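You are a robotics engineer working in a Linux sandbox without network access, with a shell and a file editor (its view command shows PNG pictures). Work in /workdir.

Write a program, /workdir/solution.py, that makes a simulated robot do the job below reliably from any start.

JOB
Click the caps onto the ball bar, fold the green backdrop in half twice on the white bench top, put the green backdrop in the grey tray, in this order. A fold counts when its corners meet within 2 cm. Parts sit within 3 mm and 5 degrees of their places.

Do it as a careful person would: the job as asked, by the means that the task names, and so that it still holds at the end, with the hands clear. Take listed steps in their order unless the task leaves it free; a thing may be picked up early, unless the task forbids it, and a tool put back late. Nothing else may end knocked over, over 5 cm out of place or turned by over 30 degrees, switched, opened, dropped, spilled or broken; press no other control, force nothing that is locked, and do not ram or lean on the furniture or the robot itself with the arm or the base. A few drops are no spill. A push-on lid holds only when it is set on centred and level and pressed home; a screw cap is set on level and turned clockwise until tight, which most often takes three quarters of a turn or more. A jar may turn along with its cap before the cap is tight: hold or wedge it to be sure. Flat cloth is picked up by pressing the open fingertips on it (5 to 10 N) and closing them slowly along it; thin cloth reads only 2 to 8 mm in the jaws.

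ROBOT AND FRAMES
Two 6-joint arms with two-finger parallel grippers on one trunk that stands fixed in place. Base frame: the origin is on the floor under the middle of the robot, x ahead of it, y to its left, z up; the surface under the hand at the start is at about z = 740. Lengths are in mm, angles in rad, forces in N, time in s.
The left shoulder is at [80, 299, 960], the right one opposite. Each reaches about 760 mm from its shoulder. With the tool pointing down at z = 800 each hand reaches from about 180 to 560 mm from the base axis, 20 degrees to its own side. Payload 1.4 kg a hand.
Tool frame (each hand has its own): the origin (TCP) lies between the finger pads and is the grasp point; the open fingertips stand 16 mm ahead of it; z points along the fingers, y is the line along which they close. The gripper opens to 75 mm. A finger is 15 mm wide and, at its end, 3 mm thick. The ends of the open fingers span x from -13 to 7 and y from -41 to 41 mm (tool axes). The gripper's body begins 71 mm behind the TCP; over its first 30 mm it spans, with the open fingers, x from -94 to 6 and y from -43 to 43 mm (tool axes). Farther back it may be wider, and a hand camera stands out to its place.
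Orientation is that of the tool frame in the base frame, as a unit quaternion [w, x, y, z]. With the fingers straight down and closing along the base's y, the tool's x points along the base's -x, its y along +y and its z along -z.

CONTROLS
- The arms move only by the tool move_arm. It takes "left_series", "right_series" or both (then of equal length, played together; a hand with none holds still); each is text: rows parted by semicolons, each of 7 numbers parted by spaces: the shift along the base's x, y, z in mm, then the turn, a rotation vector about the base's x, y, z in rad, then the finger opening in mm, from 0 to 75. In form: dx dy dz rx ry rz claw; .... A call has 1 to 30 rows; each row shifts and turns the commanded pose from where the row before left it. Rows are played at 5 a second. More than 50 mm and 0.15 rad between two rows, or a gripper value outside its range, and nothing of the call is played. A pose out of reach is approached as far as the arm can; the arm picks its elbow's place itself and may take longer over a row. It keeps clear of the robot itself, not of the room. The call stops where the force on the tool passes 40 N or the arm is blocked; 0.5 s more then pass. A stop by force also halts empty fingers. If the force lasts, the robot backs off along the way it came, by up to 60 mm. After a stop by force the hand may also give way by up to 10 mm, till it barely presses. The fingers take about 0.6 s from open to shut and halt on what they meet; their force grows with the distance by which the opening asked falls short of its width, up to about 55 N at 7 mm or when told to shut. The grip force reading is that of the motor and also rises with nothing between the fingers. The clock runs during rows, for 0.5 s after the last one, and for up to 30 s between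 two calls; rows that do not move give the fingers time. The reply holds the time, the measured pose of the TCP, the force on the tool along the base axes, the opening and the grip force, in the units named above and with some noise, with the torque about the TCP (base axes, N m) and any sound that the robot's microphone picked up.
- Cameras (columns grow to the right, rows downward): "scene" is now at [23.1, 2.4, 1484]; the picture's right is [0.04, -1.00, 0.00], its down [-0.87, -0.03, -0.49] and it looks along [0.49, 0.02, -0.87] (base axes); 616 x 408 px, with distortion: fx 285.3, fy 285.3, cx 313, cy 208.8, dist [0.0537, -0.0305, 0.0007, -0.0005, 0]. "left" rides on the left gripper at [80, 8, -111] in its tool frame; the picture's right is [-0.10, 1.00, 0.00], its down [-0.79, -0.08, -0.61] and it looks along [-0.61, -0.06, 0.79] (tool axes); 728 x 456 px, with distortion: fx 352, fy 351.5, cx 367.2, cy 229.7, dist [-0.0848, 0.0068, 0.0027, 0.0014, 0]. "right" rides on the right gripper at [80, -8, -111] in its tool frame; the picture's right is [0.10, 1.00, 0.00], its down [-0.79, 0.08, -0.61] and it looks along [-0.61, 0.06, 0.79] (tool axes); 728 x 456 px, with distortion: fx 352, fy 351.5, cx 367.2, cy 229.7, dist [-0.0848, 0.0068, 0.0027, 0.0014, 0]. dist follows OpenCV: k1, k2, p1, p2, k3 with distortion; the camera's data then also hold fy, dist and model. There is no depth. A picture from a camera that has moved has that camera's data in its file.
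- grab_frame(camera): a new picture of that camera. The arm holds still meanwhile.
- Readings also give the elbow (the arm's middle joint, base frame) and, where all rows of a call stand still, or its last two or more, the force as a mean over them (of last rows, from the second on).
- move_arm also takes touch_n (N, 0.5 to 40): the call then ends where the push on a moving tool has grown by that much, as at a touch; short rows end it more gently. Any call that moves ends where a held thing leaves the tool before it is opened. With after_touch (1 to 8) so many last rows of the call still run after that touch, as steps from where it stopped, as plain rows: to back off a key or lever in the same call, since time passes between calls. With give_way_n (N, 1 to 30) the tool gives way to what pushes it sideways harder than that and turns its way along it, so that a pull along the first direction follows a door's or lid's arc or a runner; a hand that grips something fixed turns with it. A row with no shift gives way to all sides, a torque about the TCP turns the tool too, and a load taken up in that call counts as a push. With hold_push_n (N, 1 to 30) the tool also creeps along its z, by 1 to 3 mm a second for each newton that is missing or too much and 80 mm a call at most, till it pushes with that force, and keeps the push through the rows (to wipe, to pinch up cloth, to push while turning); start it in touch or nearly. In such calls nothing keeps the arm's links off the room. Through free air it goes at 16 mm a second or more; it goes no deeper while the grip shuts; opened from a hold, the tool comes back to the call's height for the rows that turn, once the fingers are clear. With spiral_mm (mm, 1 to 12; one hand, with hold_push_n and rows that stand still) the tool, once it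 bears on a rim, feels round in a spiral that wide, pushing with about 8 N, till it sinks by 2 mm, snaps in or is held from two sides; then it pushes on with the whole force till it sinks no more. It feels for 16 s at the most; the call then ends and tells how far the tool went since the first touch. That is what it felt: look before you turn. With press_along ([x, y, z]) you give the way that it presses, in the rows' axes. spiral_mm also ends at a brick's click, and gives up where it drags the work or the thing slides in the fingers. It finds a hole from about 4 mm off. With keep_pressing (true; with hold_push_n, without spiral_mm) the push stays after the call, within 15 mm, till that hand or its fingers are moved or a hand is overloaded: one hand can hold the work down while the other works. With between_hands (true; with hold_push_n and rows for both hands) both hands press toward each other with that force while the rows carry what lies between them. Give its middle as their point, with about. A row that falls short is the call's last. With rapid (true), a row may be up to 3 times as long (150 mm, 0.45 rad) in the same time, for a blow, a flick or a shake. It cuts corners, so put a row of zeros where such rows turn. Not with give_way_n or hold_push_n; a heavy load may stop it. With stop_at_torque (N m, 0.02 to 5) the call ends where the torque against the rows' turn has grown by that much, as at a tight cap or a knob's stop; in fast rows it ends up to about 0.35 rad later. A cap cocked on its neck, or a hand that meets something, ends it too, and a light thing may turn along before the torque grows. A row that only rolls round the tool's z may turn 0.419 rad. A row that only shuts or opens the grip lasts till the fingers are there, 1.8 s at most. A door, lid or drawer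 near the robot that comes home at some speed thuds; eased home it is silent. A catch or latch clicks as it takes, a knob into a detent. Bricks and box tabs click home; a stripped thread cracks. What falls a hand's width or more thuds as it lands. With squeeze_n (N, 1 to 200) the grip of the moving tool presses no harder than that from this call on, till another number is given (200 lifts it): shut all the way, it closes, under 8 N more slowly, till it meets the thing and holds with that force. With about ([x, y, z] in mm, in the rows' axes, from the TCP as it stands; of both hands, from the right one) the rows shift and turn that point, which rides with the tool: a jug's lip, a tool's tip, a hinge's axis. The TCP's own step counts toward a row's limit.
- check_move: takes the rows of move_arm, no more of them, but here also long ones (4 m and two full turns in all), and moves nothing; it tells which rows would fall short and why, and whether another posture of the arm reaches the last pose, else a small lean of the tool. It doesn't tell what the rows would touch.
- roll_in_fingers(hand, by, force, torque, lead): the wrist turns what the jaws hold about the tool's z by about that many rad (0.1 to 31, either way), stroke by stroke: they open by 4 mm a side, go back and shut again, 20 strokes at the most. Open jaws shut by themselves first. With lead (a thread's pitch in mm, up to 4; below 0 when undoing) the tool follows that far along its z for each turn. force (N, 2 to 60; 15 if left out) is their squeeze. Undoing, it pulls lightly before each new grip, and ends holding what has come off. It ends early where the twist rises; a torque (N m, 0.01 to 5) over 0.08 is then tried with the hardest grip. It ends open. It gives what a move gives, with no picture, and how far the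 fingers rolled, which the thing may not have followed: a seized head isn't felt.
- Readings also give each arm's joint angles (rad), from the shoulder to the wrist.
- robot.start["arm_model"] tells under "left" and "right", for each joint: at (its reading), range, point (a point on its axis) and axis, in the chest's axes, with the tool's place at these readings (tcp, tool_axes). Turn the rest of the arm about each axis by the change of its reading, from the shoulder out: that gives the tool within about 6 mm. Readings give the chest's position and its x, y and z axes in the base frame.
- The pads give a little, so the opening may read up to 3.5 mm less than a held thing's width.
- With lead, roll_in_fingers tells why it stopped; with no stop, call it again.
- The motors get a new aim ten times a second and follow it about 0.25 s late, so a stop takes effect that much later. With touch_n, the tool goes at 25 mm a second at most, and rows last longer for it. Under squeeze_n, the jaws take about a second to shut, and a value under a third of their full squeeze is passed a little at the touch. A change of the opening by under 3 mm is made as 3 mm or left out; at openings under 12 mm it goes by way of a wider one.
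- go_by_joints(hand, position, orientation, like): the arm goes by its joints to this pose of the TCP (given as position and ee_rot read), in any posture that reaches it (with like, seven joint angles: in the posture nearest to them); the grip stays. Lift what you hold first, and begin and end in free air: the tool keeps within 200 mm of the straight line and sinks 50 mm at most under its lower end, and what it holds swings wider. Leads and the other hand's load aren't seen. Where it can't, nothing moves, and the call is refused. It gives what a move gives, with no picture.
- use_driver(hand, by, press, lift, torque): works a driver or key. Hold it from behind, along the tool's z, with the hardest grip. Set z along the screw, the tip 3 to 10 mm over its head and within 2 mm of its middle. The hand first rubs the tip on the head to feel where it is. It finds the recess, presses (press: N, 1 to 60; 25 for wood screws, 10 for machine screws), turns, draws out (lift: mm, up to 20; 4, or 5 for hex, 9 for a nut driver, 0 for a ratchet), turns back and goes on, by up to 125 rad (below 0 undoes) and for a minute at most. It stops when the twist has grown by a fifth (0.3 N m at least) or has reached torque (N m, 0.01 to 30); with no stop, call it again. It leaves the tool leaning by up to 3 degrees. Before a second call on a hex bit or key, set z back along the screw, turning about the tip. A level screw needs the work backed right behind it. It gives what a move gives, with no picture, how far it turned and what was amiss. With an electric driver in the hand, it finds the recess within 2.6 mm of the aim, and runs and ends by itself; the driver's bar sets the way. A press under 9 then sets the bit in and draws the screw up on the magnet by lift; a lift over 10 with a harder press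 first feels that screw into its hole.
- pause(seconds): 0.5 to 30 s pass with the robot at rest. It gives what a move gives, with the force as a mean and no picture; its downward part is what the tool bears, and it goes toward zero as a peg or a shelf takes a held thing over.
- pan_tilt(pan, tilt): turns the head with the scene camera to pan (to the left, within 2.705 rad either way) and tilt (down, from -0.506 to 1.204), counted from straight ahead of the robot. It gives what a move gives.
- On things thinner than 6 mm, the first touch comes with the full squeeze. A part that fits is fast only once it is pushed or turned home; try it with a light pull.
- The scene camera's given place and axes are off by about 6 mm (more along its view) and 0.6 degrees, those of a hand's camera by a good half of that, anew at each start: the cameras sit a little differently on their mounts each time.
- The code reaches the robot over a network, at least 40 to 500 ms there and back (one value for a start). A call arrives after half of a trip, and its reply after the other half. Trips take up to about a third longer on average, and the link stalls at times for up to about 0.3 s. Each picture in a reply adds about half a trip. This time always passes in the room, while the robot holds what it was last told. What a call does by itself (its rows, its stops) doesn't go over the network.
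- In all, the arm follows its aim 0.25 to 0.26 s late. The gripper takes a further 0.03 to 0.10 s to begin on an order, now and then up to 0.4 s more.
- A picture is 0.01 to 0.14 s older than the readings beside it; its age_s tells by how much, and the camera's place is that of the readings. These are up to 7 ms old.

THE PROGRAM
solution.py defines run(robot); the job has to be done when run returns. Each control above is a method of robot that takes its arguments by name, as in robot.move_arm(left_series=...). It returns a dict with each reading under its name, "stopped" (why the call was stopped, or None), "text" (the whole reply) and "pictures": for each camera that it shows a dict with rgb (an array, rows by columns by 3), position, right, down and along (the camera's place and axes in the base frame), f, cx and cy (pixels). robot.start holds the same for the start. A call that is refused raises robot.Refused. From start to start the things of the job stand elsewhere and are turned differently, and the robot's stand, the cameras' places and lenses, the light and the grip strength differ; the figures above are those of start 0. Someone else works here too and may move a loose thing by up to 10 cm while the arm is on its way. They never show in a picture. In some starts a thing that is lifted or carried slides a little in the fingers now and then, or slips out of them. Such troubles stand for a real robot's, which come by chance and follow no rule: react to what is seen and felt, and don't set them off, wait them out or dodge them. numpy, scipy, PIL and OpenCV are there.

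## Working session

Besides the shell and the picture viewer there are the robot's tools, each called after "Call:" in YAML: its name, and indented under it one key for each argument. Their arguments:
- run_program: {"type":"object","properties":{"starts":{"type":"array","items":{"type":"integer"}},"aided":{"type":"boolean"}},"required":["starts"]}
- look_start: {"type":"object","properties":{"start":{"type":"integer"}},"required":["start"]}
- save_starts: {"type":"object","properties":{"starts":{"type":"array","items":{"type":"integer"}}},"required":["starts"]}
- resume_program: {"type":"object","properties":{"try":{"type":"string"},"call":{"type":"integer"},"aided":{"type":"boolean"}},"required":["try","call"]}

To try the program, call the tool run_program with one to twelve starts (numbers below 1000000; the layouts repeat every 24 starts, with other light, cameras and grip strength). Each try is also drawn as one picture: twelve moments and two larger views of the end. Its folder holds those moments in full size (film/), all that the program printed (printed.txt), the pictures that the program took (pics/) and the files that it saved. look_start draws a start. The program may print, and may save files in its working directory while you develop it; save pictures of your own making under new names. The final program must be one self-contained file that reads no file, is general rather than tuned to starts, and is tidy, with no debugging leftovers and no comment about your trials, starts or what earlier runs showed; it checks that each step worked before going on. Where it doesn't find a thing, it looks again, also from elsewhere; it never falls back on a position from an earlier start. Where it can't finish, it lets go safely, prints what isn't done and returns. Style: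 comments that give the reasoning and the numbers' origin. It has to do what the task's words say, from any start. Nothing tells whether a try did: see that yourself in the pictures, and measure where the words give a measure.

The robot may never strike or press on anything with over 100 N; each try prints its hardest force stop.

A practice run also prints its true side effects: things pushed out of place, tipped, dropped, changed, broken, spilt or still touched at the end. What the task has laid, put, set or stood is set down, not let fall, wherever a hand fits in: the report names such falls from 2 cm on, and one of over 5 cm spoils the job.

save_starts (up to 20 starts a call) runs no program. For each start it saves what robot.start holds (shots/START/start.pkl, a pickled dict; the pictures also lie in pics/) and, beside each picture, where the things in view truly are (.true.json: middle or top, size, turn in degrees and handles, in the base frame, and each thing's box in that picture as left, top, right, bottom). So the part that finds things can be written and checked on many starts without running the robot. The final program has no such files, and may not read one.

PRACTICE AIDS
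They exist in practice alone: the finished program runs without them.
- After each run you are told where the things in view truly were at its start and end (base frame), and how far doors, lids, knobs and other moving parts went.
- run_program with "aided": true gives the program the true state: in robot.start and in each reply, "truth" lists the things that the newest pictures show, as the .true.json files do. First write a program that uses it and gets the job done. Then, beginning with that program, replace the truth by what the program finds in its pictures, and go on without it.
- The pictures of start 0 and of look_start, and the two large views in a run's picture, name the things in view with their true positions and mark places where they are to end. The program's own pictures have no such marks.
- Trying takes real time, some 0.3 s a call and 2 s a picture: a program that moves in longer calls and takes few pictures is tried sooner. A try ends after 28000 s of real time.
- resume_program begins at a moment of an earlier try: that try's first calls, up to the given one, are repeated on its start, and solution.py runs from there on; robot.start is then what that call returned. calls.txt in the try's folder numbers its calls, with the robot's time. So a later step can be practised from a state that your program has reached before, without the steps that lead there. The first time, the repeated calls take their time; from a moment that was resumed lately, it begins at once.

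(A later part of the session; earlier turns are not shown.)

```bash
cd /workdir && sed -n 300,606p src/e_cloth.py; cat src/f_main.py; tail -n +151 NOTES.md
```

```text
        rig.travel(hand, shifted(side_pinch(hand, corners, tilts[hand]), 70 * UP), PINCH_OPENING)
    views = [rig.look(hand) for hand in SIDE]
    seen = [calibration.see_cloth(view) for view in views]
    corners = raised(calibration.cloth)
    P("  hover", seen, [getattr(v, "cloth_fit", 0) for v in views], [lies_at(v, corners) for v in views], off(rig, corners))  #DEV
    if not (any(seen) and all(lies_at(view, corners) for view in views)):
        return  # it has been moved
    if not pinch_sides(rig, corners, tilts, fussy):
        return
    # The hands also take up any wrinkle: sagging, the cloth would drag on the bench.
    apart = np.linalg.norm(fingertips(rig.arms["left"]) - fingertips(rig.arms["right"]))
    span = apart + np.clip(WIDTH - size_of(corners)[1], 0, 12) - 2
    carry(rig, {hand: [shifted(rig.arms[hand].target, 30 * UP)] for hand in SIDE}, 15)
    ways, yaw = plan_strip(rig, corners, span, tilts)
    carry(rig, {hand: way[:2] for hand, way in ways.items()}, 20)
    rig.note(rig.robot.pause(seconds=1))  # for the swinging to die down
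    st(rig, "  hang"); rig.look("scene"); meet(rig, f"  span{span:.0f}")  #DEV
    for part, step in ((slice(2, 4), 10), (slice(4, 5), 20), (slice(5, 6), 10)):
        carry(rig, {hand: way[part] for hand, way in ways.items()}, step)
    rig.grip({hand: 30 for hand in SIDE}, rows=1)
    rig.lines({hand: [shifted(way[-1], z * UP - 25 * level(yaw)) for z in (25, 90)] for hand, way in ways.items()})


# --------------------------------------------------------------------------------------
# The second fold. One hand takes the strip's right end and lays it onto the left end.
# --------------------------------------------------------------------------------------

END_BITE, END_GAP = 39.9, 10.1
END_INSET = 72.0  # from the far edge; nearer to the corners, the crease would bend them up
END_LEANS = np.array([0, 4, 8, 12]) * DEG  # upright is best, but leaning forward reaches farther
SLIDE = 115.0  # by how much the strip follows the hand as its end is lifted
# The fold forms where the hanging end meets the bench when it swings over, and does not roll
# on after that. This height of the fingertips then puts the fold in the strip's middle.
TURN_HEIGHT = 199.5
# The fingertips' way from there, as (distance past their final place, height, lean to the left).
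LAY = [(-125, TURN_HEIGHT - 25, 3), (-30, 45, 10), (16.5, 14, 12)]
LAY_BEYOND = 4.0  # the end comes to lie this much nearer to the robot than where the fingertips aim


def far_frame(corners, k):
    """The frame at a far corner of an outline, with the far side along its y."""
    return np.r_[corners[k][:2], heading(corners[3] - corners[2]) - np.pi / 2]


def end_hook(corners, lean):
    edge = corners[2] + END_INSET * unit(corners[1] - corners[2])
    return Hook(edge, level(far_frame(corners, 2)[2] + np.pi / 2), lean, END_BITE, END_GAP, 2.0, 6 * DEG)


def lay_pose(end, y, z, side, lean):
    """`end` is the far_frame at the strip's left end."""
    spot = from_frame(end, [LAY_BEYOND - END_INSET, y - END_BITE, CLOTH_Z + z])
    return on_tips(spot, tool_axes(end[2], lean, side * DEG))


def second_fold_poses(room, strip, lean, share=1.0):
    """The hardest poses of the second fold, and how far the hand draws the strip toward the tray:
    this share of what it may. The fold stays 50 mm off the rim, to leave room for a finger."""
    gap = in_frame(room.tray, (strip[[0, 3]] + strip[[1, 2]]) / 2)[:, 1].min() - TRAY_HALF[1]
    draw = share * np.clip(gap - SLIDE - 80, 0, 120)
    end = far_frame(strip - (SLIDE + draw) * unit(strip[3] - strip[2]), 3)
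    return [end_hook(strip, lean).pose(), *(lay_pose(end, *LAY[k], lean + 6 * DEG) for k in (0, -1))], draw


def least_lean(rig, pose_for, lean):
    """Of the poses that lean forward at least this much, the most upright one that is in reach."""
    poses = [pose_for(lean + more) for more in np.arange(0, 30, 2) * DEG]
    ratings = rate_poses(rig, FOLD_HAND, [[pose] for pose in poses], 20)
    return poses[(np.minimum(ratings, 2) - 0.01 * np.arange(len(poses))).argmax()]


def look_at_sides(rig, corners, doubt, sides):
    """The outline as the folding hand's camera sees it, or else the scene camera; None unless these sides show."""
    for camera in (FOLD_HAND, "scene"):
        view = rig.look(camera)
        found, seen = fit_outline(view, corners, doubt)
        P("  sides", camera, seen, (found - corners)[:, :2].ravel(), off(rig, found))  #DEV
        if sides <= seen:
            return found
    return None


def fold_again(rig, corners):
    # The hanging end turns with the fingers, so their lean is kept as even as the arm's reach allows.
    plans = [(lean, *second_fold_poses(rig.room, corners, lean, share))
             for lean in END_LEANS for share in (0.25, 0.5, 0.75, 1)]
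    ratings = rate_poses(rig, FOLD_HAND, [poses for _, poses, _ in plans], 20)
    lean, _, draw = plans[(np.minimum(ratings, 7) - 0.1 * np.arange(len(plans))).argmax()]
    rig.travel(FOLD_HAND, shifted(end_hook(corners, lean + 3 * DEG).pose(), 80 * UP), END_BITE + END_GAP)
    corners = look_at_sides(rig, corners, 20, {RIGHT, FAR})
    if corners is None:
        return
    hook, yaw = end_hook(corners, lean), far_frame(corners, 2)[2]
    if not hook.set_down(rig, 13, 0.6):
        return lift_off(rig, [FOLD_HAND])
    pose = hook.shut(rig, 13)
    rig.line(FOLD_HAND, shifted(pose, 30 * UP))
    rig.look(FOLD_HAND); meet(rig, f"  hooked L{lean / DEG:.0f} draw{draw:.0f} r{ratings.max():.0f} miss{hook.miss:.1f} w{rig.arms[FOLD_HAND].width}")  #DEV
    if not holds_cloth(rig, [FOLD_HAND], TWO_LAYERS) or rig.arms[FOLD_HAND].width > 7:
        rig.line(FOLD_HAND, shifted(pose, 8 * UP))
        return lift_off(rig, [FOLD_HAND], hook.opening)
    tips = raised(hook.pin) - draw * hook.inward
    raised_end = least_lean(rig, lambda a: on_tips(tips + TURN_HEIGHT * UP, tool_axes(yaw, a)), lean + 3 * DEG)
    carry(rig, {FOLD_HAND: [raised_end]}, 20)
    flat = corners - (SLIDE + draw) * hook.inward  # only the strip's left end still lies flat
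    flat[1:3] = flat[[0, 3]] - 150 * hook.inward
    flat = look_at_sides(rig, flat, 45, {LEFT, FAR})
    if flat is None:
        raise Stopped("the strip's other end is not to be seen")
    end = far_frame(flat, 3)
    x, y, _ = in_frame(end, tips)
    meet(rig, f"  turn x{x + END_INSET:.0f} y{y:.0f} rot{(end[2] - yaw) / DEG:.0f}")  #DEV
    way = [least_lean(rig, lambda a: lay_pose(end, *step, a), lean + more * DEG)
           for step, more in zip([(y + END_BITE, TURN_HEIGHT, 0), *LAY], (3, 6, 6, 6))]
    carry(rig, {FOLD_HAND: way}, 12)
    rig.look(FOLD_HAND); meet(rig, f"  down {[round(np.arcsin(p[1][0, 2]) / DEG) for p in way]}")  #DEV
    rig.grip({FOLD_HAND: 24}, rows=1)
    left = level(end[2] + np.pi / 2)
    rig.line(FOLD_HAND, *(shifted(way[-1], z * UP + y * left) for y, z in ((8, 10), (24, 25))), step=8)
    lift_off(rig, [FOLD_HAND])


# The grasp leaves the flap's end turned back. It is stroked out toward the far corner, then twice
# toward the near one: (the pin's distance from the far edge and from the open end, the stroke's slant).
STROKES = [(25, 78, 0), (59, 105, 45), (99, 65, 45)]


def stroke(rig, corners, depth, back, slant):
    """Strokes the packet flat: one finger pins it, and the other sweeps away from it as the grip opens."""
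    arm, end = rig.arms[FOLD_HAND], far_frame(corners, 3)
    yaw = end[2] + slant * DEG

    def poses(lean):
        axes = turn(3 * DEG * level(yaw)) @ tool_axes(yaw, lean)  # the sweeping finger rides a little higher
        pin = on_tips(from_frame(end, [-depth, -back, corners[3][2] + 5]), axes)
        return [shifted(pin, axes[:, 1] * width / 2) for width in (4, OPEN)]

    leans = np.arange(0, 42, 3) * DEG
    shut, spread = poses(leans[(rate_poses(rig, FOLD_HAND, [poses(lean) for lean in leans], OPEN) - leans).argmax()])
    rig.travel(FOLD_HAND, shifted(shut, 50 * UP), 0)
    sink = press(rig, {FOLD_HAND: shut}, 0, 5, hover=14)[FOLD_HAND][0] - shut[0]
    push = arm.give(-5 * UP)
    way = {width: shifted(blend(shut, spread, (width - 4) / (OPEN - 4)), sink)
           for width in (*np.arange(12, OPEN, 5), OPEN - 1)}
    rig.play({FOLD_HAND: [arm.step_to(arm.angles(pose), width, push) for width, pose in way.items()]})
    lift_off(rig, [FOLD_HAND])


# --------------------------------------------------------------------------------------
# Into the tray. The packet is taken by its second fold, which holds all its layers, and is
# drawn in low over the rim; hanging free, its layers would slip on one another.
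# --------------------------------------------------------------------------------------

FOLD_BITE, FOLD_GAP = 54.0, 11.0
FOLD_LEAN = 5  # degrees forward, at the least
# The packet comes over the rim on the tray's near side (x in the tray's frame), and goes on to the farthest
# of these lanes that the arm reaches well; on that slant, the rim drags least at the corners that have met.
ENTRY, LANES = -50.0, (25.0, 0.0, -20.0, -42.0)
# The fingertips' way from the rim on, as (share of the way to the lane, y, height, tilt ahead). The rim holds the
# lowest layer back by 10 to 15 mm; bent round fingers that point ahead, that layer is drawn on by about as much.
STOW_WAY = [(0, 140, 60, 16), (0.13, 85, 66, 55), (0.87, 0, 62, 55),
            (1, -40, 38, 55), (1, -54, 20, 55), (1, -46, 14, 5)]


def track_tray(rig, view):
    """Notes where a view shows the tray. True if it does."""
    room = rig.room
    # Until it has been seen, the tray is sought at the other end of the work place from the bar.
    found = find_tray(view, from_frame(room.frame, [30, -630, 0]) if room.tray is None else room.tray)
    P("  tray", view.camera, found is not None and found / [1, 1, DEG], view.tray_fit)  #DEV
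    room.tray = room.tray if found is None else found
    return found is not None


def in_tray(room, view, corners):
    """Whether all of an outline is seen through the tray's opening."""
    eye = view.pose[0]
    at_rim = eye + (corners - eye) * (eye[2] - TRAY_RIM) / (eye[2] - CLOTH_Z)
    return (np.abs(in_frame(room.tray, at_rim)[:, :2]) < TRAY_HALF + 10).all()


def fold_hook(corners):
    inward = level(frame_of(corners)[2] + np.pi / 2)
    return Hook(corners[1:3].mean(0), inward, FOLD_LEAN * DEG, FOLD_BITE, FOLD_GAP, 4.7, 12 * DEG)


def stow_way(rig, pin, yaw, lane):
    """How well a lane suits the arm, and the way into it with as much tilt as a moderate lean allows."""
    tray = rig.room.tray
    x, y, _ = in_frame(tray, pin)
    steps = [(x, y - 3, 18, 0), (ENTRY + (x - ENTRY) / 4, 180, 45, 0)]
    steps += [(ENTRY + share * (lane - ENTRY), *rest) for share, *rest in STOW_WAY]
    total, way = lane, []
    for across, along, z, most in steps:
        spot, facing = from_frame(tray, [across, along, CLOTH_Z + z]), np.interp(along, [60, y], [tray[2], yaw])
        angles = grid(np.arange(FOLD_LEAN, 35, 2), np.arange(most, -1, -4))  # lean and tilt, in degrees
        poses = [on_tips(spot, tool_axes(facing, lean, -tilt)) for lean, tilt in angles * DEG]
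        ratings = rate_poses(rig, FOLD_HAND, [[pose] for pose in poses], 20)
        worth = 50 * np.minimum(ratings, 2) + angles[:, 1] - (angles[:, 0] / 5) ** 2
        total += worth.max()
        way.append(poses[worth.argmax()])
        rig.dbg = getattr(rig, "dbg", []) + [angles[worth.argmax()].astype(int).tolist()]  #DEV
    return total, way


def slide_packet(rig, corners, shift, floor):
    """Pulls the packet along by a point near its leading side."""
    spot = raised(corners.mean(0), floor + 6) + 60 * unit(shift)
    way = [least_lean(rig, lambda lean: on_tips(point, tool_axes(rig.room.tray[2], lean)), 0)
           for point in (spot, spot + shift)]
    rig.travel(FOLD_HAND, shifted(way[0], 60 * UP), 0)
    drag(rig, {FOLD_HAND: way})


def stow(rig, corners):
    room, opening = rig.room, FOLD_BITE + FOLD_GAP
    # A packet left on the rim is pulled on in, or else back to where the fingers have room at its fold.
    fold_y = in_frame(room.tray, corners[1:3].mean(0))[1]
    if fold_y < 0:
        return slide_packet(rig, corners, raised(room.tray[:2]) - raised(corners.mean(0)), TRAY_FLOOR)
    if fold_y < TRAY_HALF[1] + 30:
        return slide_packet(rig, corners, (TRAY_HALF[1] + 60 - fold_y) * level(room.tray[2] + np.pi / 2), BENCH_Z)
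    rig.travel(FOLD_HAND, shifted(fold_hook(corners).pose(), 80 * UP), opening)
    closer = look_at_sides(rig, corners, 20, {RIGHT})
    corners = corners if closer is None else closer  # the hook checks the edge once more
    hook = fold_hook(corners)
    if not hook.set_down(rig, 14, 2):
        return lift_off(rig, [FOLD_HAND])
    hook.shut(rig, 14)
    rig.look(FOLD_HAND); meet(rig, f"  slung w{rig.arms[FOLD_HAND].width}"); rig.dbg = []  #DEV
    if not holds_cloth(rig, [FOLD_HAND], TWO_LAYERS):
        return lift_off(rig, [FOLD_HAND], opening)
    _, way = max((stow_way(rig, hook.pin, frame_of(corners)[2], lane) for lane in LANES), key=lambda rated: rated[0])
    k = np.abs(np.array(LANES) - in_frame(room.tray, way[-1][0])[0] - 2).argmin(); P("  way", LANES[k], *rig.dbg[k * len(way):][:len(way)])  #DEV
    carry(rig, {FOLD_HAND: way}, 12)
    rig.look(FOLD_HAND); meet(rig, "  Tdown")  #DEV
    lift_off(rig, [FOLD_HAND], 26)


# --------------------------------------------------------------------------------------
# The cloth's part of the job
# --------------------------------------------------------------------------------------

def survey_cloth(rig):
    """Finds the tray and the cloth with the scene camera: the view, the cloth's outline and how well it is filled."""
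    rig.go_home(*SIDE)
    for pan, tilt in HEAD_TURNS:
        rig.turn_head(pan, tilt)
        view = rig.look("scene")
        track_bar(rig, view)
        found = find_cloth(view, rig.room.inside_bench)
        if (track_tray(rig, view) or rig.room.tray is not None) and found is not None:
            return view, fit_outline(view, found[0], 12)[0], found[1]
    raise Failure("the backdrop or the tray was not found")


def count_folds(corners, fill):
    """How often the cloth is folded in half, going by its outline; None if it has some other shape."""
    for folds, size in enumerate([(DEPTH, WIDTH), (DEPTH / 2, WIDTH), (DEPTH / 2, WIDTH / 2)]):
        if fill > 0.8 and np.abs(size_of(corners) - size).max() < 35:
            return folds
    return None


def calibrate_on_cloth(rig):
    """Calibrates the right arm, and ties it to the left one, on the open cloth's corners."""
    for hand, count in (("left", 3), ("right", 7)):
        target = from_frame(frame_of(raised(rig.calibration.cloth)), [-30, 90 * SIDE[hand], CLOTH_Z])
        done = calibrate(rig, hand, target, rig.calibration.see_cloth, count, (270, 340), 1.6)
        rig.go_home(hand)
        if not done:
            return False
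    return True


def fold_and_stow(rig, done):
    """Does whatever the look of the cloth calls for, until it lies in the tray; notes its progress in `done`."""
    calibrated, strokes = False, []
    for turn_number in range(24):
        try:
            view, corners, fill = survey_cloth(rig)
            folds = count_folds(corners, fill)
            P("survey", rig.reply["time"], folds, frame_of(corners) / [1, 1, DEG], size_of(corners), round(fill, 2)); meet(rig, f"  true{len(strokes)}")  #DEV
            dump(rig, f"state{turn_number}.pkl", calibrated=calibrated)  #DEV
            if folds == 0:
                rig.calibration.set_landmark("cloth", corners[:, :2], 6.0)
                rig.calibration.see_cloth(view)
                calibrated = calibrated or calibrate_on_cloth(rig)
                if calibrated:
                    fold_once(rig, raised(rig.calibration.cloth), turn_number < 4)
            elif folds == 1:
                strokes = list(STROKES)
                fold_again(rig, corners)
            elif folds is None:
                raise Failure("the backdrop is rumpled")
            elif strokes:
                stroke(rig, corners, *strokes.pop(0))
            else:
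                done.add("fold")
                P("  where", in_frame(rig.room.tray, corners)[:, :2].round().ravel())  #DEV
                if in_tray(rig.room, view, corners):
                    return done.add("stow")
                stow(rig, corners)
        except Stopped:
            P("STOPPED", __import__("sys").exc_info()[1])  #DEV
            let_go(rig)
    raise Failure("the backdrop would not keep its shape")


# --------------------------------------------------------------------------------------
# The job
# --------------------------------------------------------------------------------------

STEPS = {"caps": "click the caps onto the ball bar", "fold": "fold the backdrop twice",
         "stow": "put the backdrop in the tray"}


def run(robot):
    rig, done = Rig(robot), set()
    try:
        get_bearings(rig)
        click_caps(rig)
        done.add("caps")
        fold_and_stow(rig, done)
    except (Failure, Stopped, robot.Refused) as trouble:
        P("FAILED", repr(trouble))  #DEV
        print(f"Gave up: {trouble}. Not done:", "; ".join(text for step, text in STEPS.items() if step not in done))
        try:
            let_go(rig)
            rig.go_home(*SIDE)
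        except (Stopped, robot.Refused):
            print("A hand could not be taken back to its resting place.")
```

```bash
cd /workdir && cat x91.py x94.py; cat sum.py; ls runs | tail -30
```

```text
_job=run
def run(robot):
    S=int(__import__('os').getcwd().split('start')[-1])
    if S>=120:return _job(robot)
    rig=Rig(robot);get_bearings(rig)
    fold_and_stow(rig,set())
def capst(rig,tag):
    a=rig.arms['left'];P(tag,'t',rig.reply['time'],a.pose[0],'e',a.pose[0]-a.target[0],turn_between(a.target[1],a.pose[1])/DEG,'F',a.force,'w',a.width,[(c['centre'],c['yaw'],c['tilt']) for c in T(rig,'sphere cap') if np.linalg.norm((c['centre']-a.pose[0])[:2])<65])
_settle=Rig.settle
def settle(self,hand,pose=None,within=1.2,tries=14):
    n=len(getattr(self,'misses',[]));m=_settle(self,hand,pose,within,tries)
    if len(getattr(self,'misses',[]))-n>7:P('  SLOWSETTLE',np.array(self.misses[n:]),self.arms[hand].q.round(2).tolist())
    return m
Rig.settle=settle
_travel=Rig.travel
def travel(self,hand,pose,opening=None,held=None):
    try:return _travel(self,hand,pose,opening,held)
    except Stopped as e:
        if 'clear way' in str(e) and not getattr(self,'dumped',0):self.dumped=1;dump(self,'tight.pkl',goal=(hand,pose,opening,held))
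        raise
Rig.travel=travel
_survey=survey_caps
def survey_caps(rig):
    _survey(rig);rig.n=getattr(rig,'n',0)+1;dump(rig,f'caps{rig.n}.pkl');P('  true',[np.round(c['centre']).astype(int).tolist() for c in T(rig,'sphere cap')])
def run(robot):
    rig=Rig(robot);get_bearings(rig);click_caps(rig);P('CAPS DONE',rig.reply['time'])
import sys,glob,re,ast
# sum.py RUN: one line per start: fold 1, hook width, bench, tray, troubles
for d in sorted(glob.glob(f'runs/{sys.argv[1]}_*'),key=lambda d:int(d.split('start')[1])):
    L=open(d+'/log.txt').read().splitlines();o=[];bite='';nb=0;mid=0
    for i,l in enumerate(L):
        l=l.strip()
        if l.startswith('VARIANT'):o.append(','.join(f'{v}' for v in eval(l[8:]).values())[:30])
        if l.startswith('bite'):bite=l.split()[1][:4];nb+=1
        if l.startswith("middle"):mid+=.5
        if l.startswith('hooked'):
            o.append(f'F1x{mid:.0f}'+''.join(re.findall(r'\] (\[[^\[\]]*\]) (\[[^\[\]]*\])',L[[j for j in range(i) if L[j].strip().startswith('true')][-1]])[0]).replace(' ','')+' '+re.search(r'L\d+',l)[0]+f' b{bite}x{nb}'+re.search(r' w[\d.]+',l)[0]);nb=0
        if l.startswith('slung'):o.append(f'b{bite} '+re.search(r'w[\d.]+',l)[0])
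        if l.startswith('true0') and 'MAX' in l:o.append(re.search(r'\[(\[.*\])\] MAX',l)[1].replace(' ','').replace('],[',' ')[1:-1]+'='+re.search(r'MAX (\d+)',l)[1]+'/'+str(int(float(l.split()[-1]))-740))
        if re.match('STOPPED|EXC|FAILED|REPLY',l) and 'snap' not in l:o.append(l[:70])
    q=[]
    for x in o:
        if q and q[-1][0]==x:q[-1][1]+=1
        else:q.append([x,1])
    print(d.split('start')[1]+':',' | '.join(x+(f' x{n}' if n>1 else '') for x,n in q)[:330])
213_start56
213_start8
213_start80
214_start220
215_start220
216_start220
217_start100
217_start13
217_start220
217_start224
217_start28
217_start32
217_start39
217_start4
217_start52
217_start76
217_start8
217_start80
218_start228
218_start229
218_start230
218_start231
218_start232
218_start233
218_start234
218_start235
218_start236
218_start237
218_start238
218_start239
```

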